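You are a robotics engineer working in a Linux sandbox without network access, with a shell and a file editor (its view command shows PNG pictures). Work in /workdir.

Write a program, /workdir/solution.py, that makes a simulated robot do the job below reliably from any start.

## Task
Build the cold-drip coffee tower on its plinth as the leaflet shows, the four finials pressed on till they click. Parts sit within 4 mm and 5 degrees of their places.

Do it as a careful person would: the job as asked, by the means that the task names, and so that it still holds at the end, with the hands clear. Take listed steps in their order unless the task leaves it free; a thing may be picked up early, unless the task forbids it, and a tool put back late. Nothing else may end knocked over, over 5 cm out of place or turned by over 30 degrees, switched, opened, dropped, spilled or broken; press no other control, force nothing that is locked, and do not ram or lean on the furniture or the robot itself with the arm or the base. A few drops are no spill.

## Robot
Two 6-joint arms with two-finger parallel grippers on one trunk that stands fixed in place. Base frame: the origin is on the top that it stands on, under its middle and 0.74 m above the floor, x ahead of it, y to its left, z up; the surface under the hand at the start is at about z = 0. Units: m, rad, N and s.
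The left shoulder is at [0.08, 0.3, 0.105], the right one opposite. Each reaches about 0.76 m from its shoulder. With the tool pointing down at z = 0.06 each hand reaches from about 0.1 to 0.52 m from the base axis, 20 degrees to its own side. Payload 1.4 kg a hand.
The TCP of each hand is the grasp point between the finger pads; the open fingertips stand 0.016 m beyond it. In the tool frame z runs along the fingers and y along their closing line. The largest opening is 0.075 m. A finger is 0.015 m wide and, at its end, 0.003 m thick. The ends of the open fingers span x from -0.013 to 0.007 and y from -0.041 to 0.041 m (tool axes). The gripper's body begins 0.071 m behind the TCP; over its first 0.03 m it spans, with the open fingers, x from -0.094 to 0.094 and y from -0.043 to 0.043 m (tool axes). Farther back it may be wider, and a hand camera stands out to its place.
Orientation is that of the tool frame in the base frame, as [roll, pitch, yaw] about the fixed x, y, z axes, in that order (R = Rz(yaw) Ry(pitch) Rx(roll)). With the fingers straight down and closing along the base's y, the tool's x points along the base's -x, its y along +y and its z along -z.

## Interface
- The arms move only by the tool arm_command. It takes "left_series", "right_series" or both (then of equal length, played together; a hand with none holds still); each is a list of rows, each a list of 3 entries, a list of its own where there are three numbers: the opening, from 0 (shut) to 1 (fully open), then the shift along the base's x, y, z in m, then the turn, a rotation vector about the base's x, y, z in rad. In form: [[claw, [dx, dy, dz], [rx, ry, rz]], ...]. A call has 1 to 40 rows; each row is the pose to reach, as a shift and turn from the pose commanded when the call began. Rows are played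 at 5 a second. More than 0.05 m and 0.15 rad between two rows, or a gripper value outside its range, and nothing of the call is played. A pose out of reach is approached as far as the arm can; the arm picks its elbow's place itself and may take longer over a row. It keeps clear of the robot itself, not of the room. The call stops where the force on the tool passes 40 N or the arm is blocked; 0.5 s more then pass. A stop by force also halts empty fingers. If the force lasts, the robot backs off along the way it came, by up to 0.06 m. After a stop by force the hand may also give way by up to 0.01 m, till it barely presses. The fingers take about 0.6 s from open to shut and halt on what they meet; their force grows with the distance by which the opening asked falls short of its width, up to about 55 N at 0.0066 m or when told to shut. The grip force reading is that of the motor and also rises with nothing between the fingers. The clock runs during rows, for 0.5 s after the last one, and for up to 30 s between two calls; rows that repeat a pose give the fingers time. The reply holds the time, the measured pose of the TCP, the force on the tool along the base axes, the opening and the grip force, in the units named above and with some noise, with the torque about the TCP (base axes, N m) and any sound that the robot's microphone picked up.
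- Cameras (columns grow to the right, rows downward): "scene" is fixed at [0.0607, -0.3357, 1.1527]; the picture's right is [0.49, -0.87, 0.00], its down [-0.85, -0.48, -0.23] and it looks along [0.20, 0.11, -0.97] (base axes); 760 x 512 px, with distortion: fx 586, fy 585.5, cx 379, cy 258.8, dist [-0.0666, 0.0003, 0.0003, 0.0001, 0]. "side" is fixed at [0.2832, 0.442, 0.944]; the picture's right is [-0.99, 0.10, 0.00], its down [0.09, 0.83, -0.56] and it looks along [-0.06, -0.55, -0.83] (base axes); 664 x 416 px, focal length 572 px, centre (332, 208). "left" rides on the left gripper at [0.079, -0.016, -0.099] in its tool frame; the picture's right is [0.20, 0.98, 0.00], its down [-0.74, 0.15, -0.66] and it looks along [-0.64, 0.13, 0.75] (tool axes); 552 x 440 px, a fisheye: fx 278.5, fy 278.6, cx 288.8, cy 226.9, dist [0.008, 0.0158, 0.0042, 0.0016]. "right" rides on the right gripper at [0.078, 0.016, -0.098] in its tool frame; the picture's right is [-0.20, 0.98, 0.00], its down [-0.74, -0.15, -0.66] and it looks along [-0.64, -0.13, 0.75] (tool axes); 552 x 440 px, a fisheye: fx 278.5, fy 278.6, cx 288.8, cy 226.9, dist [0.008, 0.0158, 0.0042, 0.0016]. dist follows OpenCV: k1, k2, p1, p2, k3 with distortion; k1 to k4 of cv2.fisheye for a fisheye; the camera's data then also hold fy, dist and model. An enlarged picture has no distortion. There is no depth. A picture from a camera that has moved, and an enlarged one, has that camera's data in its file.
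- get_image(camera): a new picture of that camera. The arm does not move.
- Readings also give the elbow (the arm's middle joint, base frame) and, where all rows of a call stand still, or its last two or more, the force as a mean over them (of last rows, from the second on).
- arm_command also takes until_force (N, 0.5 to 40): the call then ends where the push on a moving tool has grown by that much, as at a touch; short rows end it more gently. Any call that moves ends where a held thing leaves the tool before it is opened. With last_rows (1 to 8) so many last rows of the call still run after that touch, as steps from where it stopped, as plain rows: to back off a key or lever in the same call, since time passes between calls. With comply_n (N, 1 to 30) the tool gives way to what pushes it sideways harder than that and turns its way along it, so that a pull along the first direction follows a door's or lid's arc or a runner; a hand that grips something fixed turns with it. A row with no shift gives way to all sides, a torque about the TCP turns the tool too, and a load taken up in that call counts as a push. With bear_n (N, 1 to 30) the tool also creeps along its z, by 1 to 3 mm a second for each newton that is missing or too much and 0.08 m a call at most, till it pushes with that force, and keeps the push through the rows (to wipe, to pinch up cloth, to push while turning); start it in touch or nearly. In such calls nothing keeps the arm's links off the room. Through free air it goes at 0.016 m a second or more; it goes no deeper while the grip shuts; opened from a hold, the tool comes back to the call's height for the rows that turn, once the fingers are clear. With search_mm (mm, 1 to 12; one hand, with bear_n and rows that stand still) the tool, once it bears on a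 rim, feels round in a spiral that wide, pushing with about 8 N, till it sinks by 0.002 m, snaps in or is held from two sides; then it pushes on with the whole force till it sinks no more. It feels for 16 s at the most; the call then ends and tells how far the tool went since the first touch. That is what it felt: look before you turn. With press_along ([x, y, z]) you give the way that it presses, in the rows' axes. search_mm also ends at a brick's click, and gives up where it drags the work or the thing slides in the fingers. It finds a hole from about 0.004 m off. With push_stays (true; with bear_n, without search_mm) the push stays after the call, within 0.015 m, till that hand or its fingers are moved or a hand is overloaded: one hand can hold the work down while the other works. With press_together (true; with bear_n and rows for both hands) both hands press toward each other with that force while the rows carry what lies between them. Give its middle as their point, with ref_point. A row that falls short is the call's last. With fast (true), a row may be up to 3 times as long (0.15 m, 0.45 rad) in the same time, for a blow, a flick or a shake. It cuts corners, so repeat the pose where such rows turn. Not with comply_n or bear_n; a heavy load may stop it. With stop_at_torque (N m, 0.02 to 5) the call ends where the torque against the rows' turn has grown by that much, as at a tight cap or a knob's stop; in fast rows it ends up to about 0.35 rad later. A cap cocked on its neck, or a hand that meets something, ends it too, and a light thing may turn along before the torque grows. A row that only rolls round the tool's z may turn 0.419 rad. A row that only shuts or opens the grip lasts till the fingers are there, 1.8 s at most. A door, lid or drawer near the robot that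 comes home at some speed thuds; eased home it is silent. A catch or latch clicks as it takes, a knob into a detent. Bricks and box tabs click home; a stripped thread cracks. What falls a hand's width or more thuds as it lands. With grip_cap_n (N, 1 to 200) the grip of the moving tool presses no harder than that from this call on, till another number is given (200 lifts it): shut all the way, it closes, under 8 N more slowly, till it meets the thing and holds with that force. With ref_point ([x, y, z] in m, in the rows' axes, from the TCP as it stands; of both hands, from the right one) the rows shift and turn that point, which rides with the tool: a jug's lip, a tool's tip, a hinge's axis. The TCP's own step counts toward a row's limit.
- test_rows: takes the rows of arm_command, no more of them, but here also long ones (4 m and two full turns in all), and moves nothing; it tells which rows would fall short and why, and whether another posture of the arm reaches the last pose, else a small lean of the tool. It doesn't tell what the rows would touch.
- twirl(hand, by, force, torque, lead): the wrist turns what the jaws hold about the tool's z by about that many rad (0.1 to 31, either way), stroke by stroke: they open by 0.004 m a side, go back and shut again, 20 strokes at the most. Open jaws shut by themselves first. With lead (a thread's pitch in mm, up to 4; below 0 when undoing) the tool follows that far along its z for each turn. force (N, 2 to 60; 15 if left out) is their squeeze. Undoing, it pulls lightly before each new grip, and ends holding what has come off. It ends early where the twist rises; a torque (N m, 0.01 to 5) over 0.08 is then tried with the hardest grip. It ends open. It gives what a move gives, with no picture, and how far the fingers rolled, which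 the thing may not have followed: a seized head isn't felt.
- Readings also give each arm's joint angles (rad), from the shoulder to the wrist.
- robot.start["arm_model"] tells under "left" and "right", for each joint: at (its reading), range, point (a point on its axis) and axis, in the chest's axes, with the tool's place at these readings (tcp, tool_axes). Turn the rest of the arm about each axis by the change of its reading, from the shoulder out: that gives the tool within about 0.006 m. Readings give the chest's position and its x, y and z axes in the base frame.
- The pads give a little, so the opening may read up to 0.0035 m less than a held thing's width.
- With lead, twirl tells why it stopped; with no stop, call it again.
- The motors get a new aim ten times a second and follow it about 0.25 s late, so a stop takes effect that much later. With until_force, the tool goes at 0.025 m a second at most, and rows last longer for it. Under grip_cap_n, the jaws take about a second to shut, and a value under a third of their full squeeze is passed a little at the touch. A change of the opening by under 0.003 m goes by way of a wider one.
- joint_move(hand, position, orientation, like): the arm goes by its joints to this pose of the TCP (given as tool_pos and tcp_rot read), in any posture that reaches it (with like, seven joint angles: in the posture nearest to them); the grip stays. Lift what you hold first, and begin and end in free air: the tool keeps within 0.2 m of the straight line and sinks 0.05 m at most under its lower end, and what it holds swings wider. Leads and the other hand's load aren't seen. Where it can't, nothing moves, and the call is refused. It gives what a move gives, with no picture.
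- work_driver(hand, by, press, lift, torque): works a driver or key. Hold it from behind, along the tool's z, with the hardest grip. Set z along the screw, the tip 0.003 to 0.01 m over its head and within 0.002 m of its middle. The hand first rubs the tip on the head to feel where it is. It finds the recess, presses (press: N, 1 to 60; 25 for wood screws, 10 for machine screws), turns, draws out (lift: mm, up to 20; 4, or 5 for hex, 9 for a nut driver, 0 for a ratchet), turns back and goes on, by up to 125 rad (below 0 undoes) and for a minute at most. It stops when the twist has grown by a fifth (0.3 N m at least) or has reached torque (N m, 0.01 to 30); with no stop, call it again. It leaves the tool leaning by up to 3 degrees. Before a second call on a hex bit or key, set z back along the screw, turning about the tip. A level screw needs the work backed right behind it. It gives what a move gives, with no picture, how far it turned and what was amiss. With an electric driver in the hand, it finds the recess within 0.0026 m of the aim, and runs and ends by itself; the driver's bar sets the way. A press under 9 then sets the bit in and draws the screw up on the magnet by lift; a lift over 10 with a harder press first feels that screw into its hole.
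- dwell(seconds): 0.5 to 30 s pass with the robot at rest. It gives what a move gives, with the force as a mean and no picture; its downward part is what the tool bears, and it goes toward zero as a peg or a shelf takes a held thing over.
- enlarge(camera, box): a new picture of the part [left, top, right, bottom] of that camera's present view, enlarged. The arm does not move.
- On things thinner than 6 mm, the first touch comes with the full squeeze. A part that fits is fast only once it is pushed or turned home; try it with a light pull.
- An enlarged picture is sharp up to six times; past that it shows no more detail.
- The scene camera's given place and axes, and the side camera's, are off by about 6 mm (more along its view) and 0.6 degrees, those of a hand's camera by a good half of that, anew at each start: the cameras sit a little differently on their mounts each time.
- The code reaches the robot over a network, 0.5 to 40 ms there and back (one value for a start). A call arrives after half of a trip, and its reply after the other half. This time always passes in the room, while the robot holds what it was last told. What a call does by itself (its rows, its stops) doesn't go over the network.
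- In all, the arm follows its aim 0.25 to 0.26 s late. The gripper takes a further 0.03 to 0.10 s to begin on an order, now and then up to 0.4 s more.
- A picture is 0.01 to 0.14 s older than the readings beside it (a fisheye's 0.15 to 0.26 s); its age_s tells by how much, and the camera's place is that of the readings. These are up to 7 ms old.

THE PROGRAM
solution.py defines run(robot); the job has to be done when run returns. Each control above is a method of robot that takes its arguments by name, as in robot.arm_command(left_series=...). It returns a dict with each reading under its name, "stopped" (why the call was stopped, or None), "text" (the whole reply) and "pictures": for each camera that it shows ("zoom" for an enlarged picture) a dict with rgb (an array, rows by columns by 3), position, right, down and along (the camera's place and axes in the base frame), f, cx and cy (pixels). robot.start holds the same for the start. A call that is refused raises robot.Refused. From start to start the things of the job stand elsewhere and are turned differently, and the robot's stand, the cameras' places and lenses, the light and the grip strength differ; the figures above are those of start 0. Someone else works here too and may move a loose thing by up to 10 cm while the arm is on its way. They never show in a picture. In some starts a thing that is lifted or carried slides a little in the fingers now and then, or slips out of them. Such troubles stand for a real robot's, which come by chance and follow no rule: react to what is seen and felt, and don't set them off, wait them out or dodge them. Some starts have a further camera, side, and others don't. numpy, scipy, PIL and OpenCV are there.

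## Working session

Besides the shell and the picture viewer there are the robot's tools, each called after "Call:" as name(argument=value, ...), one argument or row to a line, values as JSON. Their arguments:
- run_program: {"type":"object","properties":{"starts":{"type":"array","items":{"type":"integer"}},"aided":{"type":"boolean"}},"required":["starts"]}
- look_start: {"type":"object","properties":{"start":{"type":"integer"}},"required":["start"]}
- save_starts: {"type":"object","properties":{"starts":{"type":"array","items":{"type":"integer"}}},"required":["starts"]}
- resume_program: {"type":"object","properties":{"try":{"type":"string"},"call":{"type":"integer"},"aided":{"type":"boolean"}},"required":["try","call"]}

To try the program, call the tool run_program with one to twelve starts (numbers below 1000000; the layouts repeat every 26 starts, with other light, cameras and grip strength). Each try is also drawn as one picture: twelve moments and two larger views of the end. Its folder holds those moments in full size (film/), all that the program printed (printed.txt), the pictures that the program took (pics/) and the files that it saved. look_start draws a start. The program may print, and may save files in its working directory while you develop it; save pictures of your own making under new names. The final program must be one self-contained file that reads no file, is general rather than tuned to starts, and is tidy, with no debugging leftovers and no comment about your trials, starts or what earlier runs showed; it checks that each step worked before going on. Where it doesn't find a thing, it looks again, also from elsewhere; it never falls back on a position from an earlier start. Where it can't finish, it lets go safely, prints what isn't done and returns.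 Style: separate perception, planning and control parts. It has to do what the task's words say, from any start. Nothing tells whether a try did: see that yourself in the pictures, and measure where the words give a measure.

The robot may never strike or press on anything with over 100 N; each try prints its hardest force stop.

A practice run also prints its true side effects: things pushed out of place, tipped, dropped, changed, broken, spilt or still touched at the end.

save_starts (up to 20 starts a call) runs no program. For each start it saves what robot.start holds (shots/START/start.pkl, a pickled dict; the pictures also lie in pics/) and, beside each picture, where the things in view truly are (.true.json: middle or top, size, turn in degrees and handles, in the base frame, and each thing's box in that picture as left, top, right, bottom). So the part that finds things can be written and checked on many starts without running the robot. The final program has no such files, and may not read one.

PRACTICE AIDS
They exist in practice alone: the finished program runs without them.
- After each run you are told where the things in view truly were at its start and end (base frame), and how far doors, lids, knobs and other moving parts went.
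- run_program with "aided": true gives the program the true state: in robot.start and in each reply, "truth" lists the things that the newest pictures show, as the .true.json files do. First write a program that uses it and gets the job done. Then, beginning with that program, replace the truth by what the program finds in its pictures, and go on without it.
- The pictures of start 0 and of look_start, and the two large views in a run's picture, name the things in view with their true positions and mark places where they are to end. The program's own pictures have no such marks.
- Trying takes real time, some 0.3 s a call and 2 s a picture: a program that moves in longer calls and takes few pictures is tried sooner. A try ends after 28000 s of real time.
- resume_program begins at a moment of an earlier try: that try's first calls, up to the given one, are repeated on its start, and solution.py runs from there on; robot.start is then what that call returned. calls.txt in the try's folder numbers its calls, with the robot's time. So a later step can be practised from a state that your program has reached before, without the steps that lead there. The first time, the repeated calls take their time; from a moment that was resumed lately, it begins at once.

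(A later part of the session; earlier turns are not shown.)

```bash
cd /workdir; grep -v settle runs/010_start1/notes.txt | head -75 | cut -c1-130
```

```text
23 survey 1.7 {'water flask': 1, 'drip filter': 1}
28 survey 0.0 {}
28 STEP carafe right 1.19 8
33     see carafe 0.90 369 [ 2.  -0.6 -0.6] [21. 30. -9.]
35     see carafe 0.81 368 [-0.1  0.7  1.8] [ 1. -2.  1.]
37     see carafe 0.72 368 [0.6 0.8 0.4] [-1. -6.  8.]
42     see carafe 0.72 368 [ 0.2 -0.1  0.4] [-3. -4. -2.]
43   grip carafe 0.0565 28.7
44    load 0.73 [-0.4  0.  -0.1  1.7 -2.2  0.1]
46    load 0.73 [-0.1 -0.  -0.   0.2 -0.8 -0. ]
48    load 0.68 [ 0.1  0.  -0.  -1.5  7.4  1.4]
49     see plinth 0.66 795 [-4.7  1.5  0.8] [ -3.  26. -10.]
51     see plinth 0.74 799 [-0.9  0.1  0.3] [-4.  9. -3.]
53   entered -6.4 [ 0.8  0.1 -4.6  2.  -3.2  3.1]
54   down [ 0.5  0.8 -1.8  1.9 -0.1  1.4] [0.6, 2.1, 6.3]
58     see plinth 0.76 865 [-0.4 -0.5  2.5] [-4.  3. -0.]
59     see carafe 0.69 367 [-0.1  0.7 -1.2] [10. -2. -0.]
59   placed 0.69 [-0.5 -0.5  0.5] 0.5
60     see carafe 0.65 367 [-0.4 -0.3 -0.3] [ 8. -1.  0.]
60 STEP wooden leg left 1.1 16
67     see rack 0.78 1217 [-7.9  1.6 -5.2] [ 9. 67. 22.]
68     see wooden leg 0.91 247 [-1.2 -1.3  3.8] [ 8. -3.  2.]
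70     see wooden leg 0.92 245 [-1.5 -2.2 -0.5] [ 1.  5. -4.]
72     see wooden leg 0.90 240 [ 1.3  0.9 -1.3] [-2. -1.  0.]
75     see wooden leg 0.91 241 [0.8 0.3 0. ] [ 1. -2.  0.]
76   grip wooden leg 0.0155 57.6
77    load 0.84 [-0.5  0.3  0.   0.4  2.5 -0.9]
79    load 0.84 [-0.   0.1 -0.1 -1.  -0.5  0.4]
82    load 0.78 [ 0.   0.1  0.1 -1.3  1.9  0.4]
83     see plinth 0.71 598 [ 7.7  1.2 10. ] [ -9. -10.   2.]
85     see plinth 0.82 713 [-0.1 -2.1  1.1] [-2.  0. -2.]
93   entered -7.7 [ 1.2 -1.9 -3.3 -8.6 -5.6 -1. ]
94   down [ 1.7 -1.4 -0.4 -5.3 -3.8 -0.3] [2.6, -4.5, 5.4]
98     see plinth 0.80 630 [-0.5  0.3  0.3] [ 6.  0. -2.]
99     see wooden leg 0.84 244 [ 0.8 -0.5  2.5] [-6. -7.  0.]
99   placed 0.84 [-0.9  1.   2.7] 0.2
100     see wooden leg 0.83 246 [-0.4  0.4  1.9] [-6. -5. -0.]
100 STEP wooden leg left 0.98 30
102     see rack 0.82 2150 [-1.   3.1 -3.6] [4. 7. 6.]
103     see wooden leg 0.87 242 [-2.3 -0.8  2. ] [ 1. -8. -1.]
105     see wooden leg 0.89 242 [-0.7 -0.6  0.3] [-1. -3. -0.]
107     see wooden leg 0.88 238 [ 1.3 -0.3 -1.2] [1. 5. 0.]
110     see wooden leg 0.86 238 [-0.4 -0.3 -0.4] [-0.  6. -0.]
111   grip wooden leg 0.0155 58.1
112    load 0.86 [-0.   0.4  0.2 -0.7  3.6 -0.2]
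114    load 0.9 [ 0.  -0.   0.2  0.5  5.1 -1. ]
116    load 0.8 [ 0.1 -0.2 -0.1  1.3 -2.8 -0.9]
117     see plinth 0.77 772 [ 0.  -1.1 -0.9] [-23.  20.  -2.]
119     see plinth 0.76 721 [-0.8 -0.5  0.5] [-5.  4. -3.]
125   entered -9.0 [ 1.1 -0.7 -2.  -7.3 -3.4  1.9]
126   down [ 1.  -0.6 -0.5  1.5  0.2  1.9] [-0.5, -3.6, 3.2]
130     see plinth 0.76 710 [-0.6 -1.1 -0.2] [-2.  8. -4.]
131     see wooden leg 0.77 242 [ 0.4 -1.   1.9] [  3. -21.  -0.]
131   placed 0.77 [-0.7 -0.1  1.9] 1.3
132     see wooden leg 0.82 242 [-0.3 -0.   1.2] [  3. -17.  -0.]
132 STEP wooden leg left 1.1 16
134     see rack 0.83 1641 [ 1.1  1.6 -0.6] [-4. -2. -2.]
135     see wooden leg 0.86 247 [ 0.2 -0.9  0.9] [ 2. -5.  0.]
137     see wooden leg 0.89 243 [-0.5 -0.1  0.1] [ 1. -0. -0.]
139     see wooden leg 0.91 239 [-0.2  0.2 -0.7] [-2. -0.  0.]
141     see wooden leg 0.92 239 [ 0.5 -0.5 -0.2] [-1.  0. -0.]
142   grip wooden leg 0.0155 58.1
143    load 0.85 [ 0.2  0.1  0.1 -0.5  2.9  0.7]
145    load 0.84 [ 0.1  0.1  0.  -1.5  0.4  0.6]
147    load 0.85 [ 0.1  0.2 -0.1 -2.3 -0.2  1. ]
148     see plinth 0.72 744 [-0.6 -0.9 -2.4] [ 4. -7. -4.]
150     see plinth 0.70 688 [-0.2 -0.5 -0.5] [-0. -7. -0.]
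153   entered -6.1 [ 1.4 -1.2 -4.9 -5.5 -3.9  0.2]
154   down [ 1.5 -2.  -2.1 -5.9 -6.3 -1.1] [1.5, -2.0, 8.6]
158     see plinth 0.73 673 [ 0.4  0.  -0.5] [ 0. -6. -1.]
159     see wooden leg 0.89 245 [-0.3 -0.3  1.2] [-4. -7.  0.]
159   placed 0.89 [-2.   1.7  3.6] 0.2
160     see wooden leg 0.89 244 [-1.9  1.4  2.8] [4. 4. 1.]
160 STEP wooden leg left 1.08 16
162     see rack 0.86 1787 [-0.4  1.5 -2.1] [-1.  8.  2.]
```

```bash
cd /workdir; ls; wc -l src/*.py
```

```text
__pycache__
ana.py
build.sh
dev.py
e1.py
e2.py
e3.py
e4.py
e5.py
e6.py
e7.py
ed.py
f1.py
f2.py
f3.py
f4.py
f5.py
f6.py
f7.py
f8.py
g1.py
g10.py
g11.py
g12.py
g13.py
g2.py
g3.py
g4.py
g5.py
g6.py
g7.py
g8.py
g9.py
k0.py
mont.py
pics
rec.py
runs
shapefit.py
shots
show.py
solution.py
src
start0
v
xlib.py
   10 src/00_head.py
  101 src/10_geom.py
  167 src/20_solids.py
   96 src/25_parts.py
  165 src/30_view.py
  109 src/35_build.py
  131 src/40_belief.py
   64 src/42_spot.py
  143 src/44_world.py
   85 src/46_find.py
  142 src/50_plan.py
   55 src/55_steps.py
   88 src/60_arm.py
  176 src/70_hand.py
   89 src/80_job.py
 1621 total
```

```bash
cd /workdir; cat src/00_head.py src/10_geom.py src/20_solids.py src/25_parts.py
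```

```text
"""Builds the cold-drip coffee tower on its plinth, step by step as the leaflet shows."""

import itertools
from dataclasses import dataclass

import cv2
import numpy as np
from scipy.linalg import block_diag
from scipy.spatial import ConvexHull
from scipy.spatial.transform import Rotation
# ---------------------------------------------------------------- geometry

UP = np.array([0.0, 0.0, 1.0])


def rot_x(a):
    c, s = np.cos(a), np.sin(a)
    return np.array([[1, 0, 0], [0, c, -s], [0, s, c]])


def rot_y(a):
    c, s = np.cos(a), np.sin(a)
    return np.array([[c, 0, s], [0, 1, 0], [-s, 0, c]])


def rot_z(a):
    c, s = np.cos(a), np.sin(a)
    return np.array([[c, -s, 0], [s, c, 0], [0, 0, 1]])


def frame(rot=None, pos=None):
    m = np.eye(4)
    if rot is not None:
        m[:3, :3] = rot
    if pos is not None:
        m[:3, 3] = pos
    return m


def spin(angle):
    return frame(rot_z(angle))


def skew(v):
    """The matrix of the cross product with v."""
    return np.array([[0, -v[2], v[1]], [v[2], 0, -v[0]], [-v[1], v[0], 0]])


def carried(lever):
    """How a step of a frame shows at a point that lies lever away from its origin."""
    return np.block([[np.eye(3), -skew(lever)], [np.zeros((3, 3)), np.eye(3)]])


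def variances(*deviations):
    return np.diag(np.square(np.concatenate([np.atleast_1d(d) for d in deviations])))


def shift(x, y, z):
    return frame(pos=(x, y, z))


def inverse(m):
    return frame(m[:3, :3].T, -m[:3, :3].T @ m[:3, 3])


def apply(m, points):
    return np.asarray(points, float) @ m[:3, :3].T + m[:3, 3]


def apply_each(frames, point):
    return frames[..., :3, :3] @ np.asarray(point, float) + frames[..., :3, 3]


def unit(v):
    return v / np.maximum(np.linalg.norm(v, axis=-1, keepdims=True), 1e-12)


def turn(rotvec):
    return cv2.Rodrigues(np.asarray(rotvec, float))[0]


def rotvec(rot):
    return Rotation.from_matrix(rot).as_rotvec()


def moved(m, step):
    """The frame m shifted by step[:3] and turned about its own origin by step[3:], in its parent's axes."""
    return frame(turn(step[3:]) @ m[:3, :3], m[:3, 3] + step[:3])


def step_between(a, b):
    """The step for which moved(a, step) is b."""
    return np.r_[b[:3, 3] - a[:3, 3], rotvec(b[:3, :3] @ a[:3, :3].T)]


def yaw_of(m):
    return np.arctan2(m[1, 0], m[0, 0])


def lean_of(m):
    return np.arccos(np.clip(m[2, 2], -1, 1))


def wrap(angle, period=2 * np.pi):
    return (angle + period / 2) % period - period / 2


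def aligning(a, b):
    """The least rotation that takes the direction a to the direction b."""
    axis = np.cross(a, b)
    return turn(unit(axis) * np.arctan2(np.linalg.norm(axis), np.dot(a, b)))
# ---------------------------------------------------------------- solids and their outlines

class Lathe:
    """A solid of revolution about z. The profile lists (radius, height) in mm, with the material to its left."""

    def __init__(self, profile, at=(0, 0), clear=False, plain=()):
        self.profile = np.array(profile, float) / 1000
        self.at = np.array([at[0], at[1], 0]) / 1000
        self.clear = clear
        self.plain = plain
        self.run = np.diff(self.profile, axis=0)
        self.normal = unit(self.run[:, ::-1] * [1, -1])

    def outline(self, eye):
        """Points and tangents of the creases and the silhouette as seen from eye, and which of them face it."""
        eye = eye - self.at
        found = [self._crease(i, eye) for i in range(1, len(self.profile) - 1)
                 if i not in self.plain and self.normal[i - 1] @ self.normal[i] < 0.85]
        found += [self._silhouette(i, eye) for i in range(len(self.run)) if abs(self.normal[i, 0]) > 0.1]
        points, tangents, facing = (np.concatenate(x) for x in zip(*found))
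        return points + self.at, tangents, facing

    def _crease(self, i, eye):
        radius, height = self.profile[i]
        radial = circle(24 if radius < 0.006 else 40 if radius < 0.012 else 80)
        points = radius * radial + height * UP
        faces = [np.sum((n[0] * radial + n[1] * UP) * unit(eye - points), axis=1) > 0.02
                 for n in self.normal[i - 1:i + 1]]
        convex = self.run[i - 1, 0] * self.run[i, 1] > self.run[i - 1, 1] * self.run[i, 0]
        return points, np.cross(UP, radial), faces[0] | faces[1] if convex or self.clear else faces[0] & faces[1]

    def _silhouette(self, i, eye):
        (nr, nz), count = self.normal[i], max(1, int(np.hypot(*self.run[i]) / 0.0015))
        radius, height = (self.profile[i] + np.outer((np.arange(count) + 0.5) / count, self.run[i])).T
        cosine = (nr * radius[0] + nz * (height[0] - eye[2])) / (nr * max(np.hypot(eye[0], eye[1]), 1e-6))
        sides = np.arctan2(eye[1], eye[0]) + np.array([1, -1]) * np.arccos(np.clip(cosine, -1, 1))
        radial = np.repeat(np.c_[np.cos(sides), np.sin(sides), [0, 0]], count, axis=0)
        points = np.tile(radius, 2)[:, None] * radial + np.tile(height, 2)[:, None] * UP
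        tangents = unit(np.cross(nr * radial + nz * UP, eye - points))
        return points, tangents, np.full(2 * count, abs(cosine) < 1 and nr > 0)

    def hides(self, points, eye):
        if self.clear:
            return np.zeros(len(points), bool)
        start, ray = sight_lines(points - self.at, eye - self.at)
        (r0, z0), (dr, dz) = self.profile[:-1].T[:, :, None], self.run.T[:, :, None]
        dz = np.where(np.abs(dz) < 1e-6, 1e-6, dz)
        base, slope = r0 + dr / dz * (start[:, 2] - z0), dr / dz * ray[:, 2]
        a = np.sum(ray[:, :2] ** 2, axis=1) - slope ** 2
        b = np.sum(start[:, :2] * ray[:, :2], axis=1) - base * slope
        c = np.sum(start[:, :2] ** 2, axis=1) - base ** 2
        with np.errstate(invalid="ignore", divide="ignore"):
            t = (-b + np.array([1, -1])[:, None, None] * np.sqrt(b * b - a * c)) / a
            along = (start[:, 2] + t * ray[:, 2] - z0) / dz
            return np.any((t > 0) & (t < 1) & (along > 0) & (along < 1), axis=(0, 1))


class Ring:
    """A level circle drawn on glass: the border of a band or, with a thickness, both sides of a bead."""

    def __init__(self, radius, height, thickness=0.0):
        self.radius, self.height, self.thickness = radius / 1000, height / 1000, thickness / 1000

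    def outline(self, eye):
        radial = circle(64)
        points, tangents = self.radius * radial + self.height * UP, np.cross(UP, radial)
        if self.thickness:
            aside = unit(np.cross(tangents, eye - points)) * self.thickness / 2
            points, tangents = np.r_[points + aside, points - aside], np.r_[tangents, tangents]
        return points, tangents, np.ones(len(points), bool)

    def hides(self, points, eye):
        return np.zeros(len(points), bool)


class Slab:
    """A board with rounded corners and through holes (x, y, radius), all in mm."""

    def __init__(self, length, width, bottom, top, corner=0.0, holes=()):
        self.half = np.array([length, width]) / 2000
        self.levels = np.array([bottom, top]) / 1000
        self.holes = np.array(holes, float).reshape(-1, 3) / 1000
        rim, outward = [], []
        for k in range(4):
            out, along = rot_z(k * np.pi / 2)[:, :2].T
            depth, reach = np.abs(np.array([out[:2], along[:2]])) @ (self.half - corner / 1000)
            offsets = np.linspace(-1, 1, int(reach / 0.001) + 2)[1:-1] * reach
            bend = np.linspace(0, np.pi / 2, int(corner) + 2)[1:-1]
            fan = np.outer(np.cos(bend), out) + np.outer(np.sin(bend), along)
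            rim += [(depth + corner / 1000) * out + np.outer(offsets, along),
                    depth * out + reach * along + fan * corner / 1000]
            outward += [np.tile(out, (len(offsets), 1)), fan]
        for x, y, radius in self.holes:
            radial = circle(24 if radius < 0.006 else 56)
            rim.append([x, y, 0] + radius * radial)
            outward.append(-radial)
        self.rim, self.outward = np.concatenate(rim), np.concatenate(outward)

    def outline(self, eye):
        wall = np.sum(self.outward * (eye - self.rim), axis=1) > 0
        points = np.r_[self.rim + self.levels[0] * UP, self.rim + self.levels[1] * UP]
        facing = np.r_[wall | (eye[2] < self.levels[0]), wall | (eye[2] > self.levels[1])]
        return points, np.tile(np.cross(UP, self.outward), (2, 1)), facing

    def hides(self, points, eye):
        start, ray = sight_lines(points, eye)
        ray = np.where(np.abs(ray) < 1e-9, 1e-9, ray)
        lower, upper = np.r_[-self.half, self.levels[0]], np.r_[self.half, self.levels[1]]
        t = np.sort([(lower - start) / ray, (upper - start) / ray], axis=0)
        enter, leave = np.maximum(t[0].max(axis=1), 0), np.minimum(t[1].min(axis=1), 1)
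        hidden = leave > enter
        for x, y, radius in self.holes:
            ends = [np.linalg.norm((start + s[:, None] * ray)[:, :2] - [x, y], axis=1) for s in (enter, leave)]
            hidden &= np.maximum(*ends) > radius
        return hidden


class Hull:
    """The convex hull of some corners in mm. Its outline is its silhouette."""

    def __init__(self, corners):
        hull = ConvexHull(np.array(corners, float) / 1000)
        self.planes, self.edges = hull.equations, []
        for face, others in enumerate(hull.neighbors):
            for other in others[others > face]:
                self.edges.append((face, other, *hull.points[np.intersect1d(*hull.simplices[[face, other]])]))

    def outline(self, eye):
        front, points, tangents = self.planes @ np.r_[eye, 1] > 0, [], []
        for face, other, a, b in self.edges:
            if front[face] != front[other]:
                count = int(np.linalg.norm(b - a) / 0.0007) + 1
                points.append(a + np.outer((np.arange(count) + 0.5) / count, b - a))
                tangents.append(np.tile(unit(b - a), (count, 1)))
        points = np.concatenate(points)
        return points, np.concatenate(tangents), np.ones(len(points), bool)

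    def hides(self, points, eye):
        start, ray = sight_lines(points, eye)
        gap, rate = start @ self.planes[:, :3].T + self.planes[:, 3], ray @ self.planes[:, :3].T
        t = -gap / np.where(np.abs(rate) < 1e-9, 1e-9, rate)
        return np.where(rate > -1e-9, t, 1).min(axis=1).clip(max=1) > np.where(rate < 0, t, 0).max(axis=1).clip(0)


def circle(count):
    angles = (np.arange(count) + 0.5) * 2 * np.pi / count
    return np.c_[np.cos(angles), np.sin(angles), np.zeros(count)]


def sight_lines(points, eye):
    """Segments (start, vector) to the eye that begin just clear of the points' own surface."""
    start = points + unit(eye - points) * 0.0012
    return start, eye - start


def dome(radius, height, first, last, count):
    """Profile points on a sphere about the given height, between two latitudes in degrees."""
    return [(radius * np.cos(a), height + radius * np.sin(a)) for a in np.radians(np.linspace(first, last, count))]


def shape_of(*solids):
    """A shape is a list of solids, each with its own frame."""
    return [(solid, np.eye(4)) for solid in solids]


def placed(shape, pose):
    return [(solid, pose @ place) for solid, place in shape]
# ---------------------------------------------------------------- the kit

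@dataclass(eq=False)
class Kind:
    """A kind of thing, in mm about the middle of its foot.

    blocks: its bulk as upright prisms (half length, half width, corner radius, bore radius, bottom, top).
    patch: how it looks from above (colour, height, half length, half width, corner radius).
    grip: the height of the fingertips' ends on it, and its width there.
    """
    name: str
    shape: list
    blocks: list
    patch: tuple = ()
    grip: tuple = (0, 0)
    squeeze: float = 200.0
    round: bool = True

    def __post_init__(self):
        self.blocks, self.grip = np.array(self.blocks, float) / 1000, np.array(self.grip, float) / 1000
        self.height = self.blocks[:, 5].max()
        self.radius = (np.hypot(self.blocks[:, 0], self.blocks[:, 1]) + self.blocks[:, 2]).max()


def pin(bottom, top):
    """Profile of a chamfered brass pin."""
    return [(3.9, bottom), (3.9, top - 1.6), (2.4, top), (0, top)]


def drum(radius, bottom, top, bore=0):
    return 0, 0, radius, bore, bottom, top


def corners_of(blocks):
    """Corners of the boxes round some blocks."""
    return np.array([(x * (half_x + corner), y * (half_y + corner), z) for half_x, half_y, corner, _, *levels in blocks
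                     for x, y, z in itertools.product((-1, 1), (-1, 1), levels)])


def block_distances(points, things):
    """Distance from each point to the nearest of some things, each given by its pose and its blocks."""
    backs = np.float32([back for pose, blocks in things for back in [inverse(pose)] * len(blocks)])
    half_x, half_y, corner, bore, bottom, top = np.float32(np.concatenate([blocks for _, blocks in things])).T
    x, y, z = (np.float32(points) @ backs[:, k, :3].T + backs[:, k, 3] for k in range(3))
    side = np.hypot(np.maximum(np.abs(x) - half_x, 0), np.maximum(np.abs(y) - half_y, 0)) - corner
    side, end = np.maximum(side, np.where(bore > 0, bore - np.hypot(x, y), -1)), np.maximum(bottom - z, z - top)
    return np.where((side > 0) & (end > 0), np.hypot(side, end), np.maximum(side, end)).min(axis=-1)


PINS = [(x, y) for x in (-52, 52) for y in (-18, 18)]
RACK_PINS = [(x, y) for y in (-27, 27) for x in (-103, -51, 1, 53)]
RACK_CUP = (105, 0)

PLINTH = Kind("plinth", shape_of(
    Slab(168.8, 95.1, 4, 18), Lathe([(31, 18), (33, 18), (33, 24), (31, 24), (31, 18), (33, 18)]),
    *[Lathe([(0, 18), (3.8, 18), (3.8, 27.8), (2.9, 29), (0, 29)], at) for at in PINS]),
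    [(84, 47, 1, 0, 0, 18), (52, 18, 4, 0, 18, 29), drum(33, 18, 24)], ("dark wood", 16, 82, 45, 2), round=False)
RACK = Kind("rack", shape_of(Slab(249.8, 89.8, 0, 8.4), Lathe([(0, 8.4), (10.8, 8.4), (10.8, 22.8), (0, 22.8)], RACK_CUP)),
            [(124, 44, 1, 0, 0, 9), (104, 27, 11, 0, 9, 24)], ("light wood", 9, 122, 42, 2), round=False)
LEG = Kind("wooden leg", shape_of(Lathe([(0, 0), (8.2, 0), (8.2, 84)] + pin(84, 105))),
           [drum(8.5, 0, 84), drum(4, 84, 105)], grip=(64, 17))
POST = Kind("brass post", shape_of(Lathe([(0, 0), (6.75, 0), (6.75, 78)] + pin(78, 98))),
            [drum(7, 0, 78), drum(4, 78, 98)], grip=(58, 14))
SHELF = Kind("shelf", shape_of(Slab(131.7, 57.8, 0.15, 9.85, 8, [(0, 0, 15.5)] + [(x, y, 4.6) for x, y in PINS])),
             [(58, 21, 8, 15.5, 0, 10)], ("dark wood", 9, 57, 20, 8), (2, 58), round=False)
CARAFE = Kind("carafe", shape_of(
    Lathe([(0, 0), (28.4, 0), (28.4, 44.6), (22, 62), (0, 62)], clear=True, plain=(2, 3)),
    Ring(21.5, 61, 2.25), Ring(28.5, 28), Ring(28.5, 42.1)),
    [drum(28.5, 0, 54), drum(23, 54, 62)], ("glass", 32, 0, 0, 28), (24, 57), squeeze=30)
CYLINDER = Kind("coffee cylinder", shape_of(
    Lathe([(5.3, 0), (15, 0), (15, 14.6), (5.3, 14.6), (5.3, 0)]),
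    Lathe([(0, 14.6), (24, 14.6), (24, 66), (0, 66)], clear=True, plain=(2,)),
    Ring(22.7, 64.9, 2.2), Ring(24.1, 48.2, 0.7)),
    [drum(15, 0, 15), drum(24, 15, 66, 21.5)], ("glass", 38, 0, 0, 24), (42, 48), squeeze=30)
FLASK = Kind("water flask", shape_of(
    Lathe([(5.3, 0), (15, 0), (15, 14.6), (5.3, 14.6), (5.3, 0)]),
    Lathe([(0, 14.6), (28.4, 14.6), (28.4, 72), (0, 72)], clear=True, plain=(2,)),
    Ring(27.1, 70.9, 2.2), *[Ring(28.45, z, 0.75) for z in (30.6, 42.6, 54.6)]),
    [drum(15, 0, 15), drum(28.5, 15, 72, 26)], ("glass", 42, 0, 0, 28), (48, 57), squeeze=30)
FILTER = Kind("drip filter", shape_of(
    Lathe([(0, 0), (19.6, 0), (19.6, 6.3), (3, 6.3), (3, 46), (6, 46), (6, 58.5), (4.5, 60), (0, 60)])),
    [drum(19.5, 0, 6.5), drum(6, 6.5, 60)], ("white", 6, 0, 0, 18), (47, 12))
NEEDLE = Kind("valve needle", shape_of(Lathe([(0, 0), (3.9, 0), (3.9, 13.5), (9, 13.5), (9, 16.5)] + pin(16.5, 94))),
              [drum(9, 13, 17), drum(4, 0, 94)], grip=(76, 8))
LID = Kind("lid", shape_of(
    Lathe([(4.8, 0), (23.9, 0), (23.9, 5.8), (29, 5.8), (29, 9.9), (11, 9.9), (11, 24), (4.8, 24), (4.8, 0)])),
    [drum(29, 0, 10), drum(11, 10, 24)], ("dark wood", 10, 0, 0, 28), (12.5, 22))
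FINIAL = Kind("finial", shape_of(Lathe([(0, 0), (7.6, 0)] + dome(9.5, 14.8, -37, 90, 12), plain=(2,))),
              [drum(9.5, 0, 24.3)], ("brass", 14, 0, 0, 8), (8, 19))
LEAFLET = Kind("leaflet", [(Slab(298, 430, -0.1, 0.1), frame(rot_y(-np.pi / 2), (0, 0, 0.149)))],
               [(3, 215, 2, 0, 0, 298)], round=False)
LEAFLET_LEAN = 0.535

STOCK = {PLINTH: 1, RACK: 1, SHELF: 2, CARAFE: 1, CYLINDER: 1, FLASK: 1, FILTER: 1, LID: 1, FINIAL: 4}
ON_RACK = [(LEG if y < 0 else POST, shift(x / 1000, y / 1000, 0.009)) for x, y in RACK_PINS] + [
    (NEEDLE, shift(RACK_CUP[0] / 1000, RACK_CUP[1] / 1000, 0.0098))]
```

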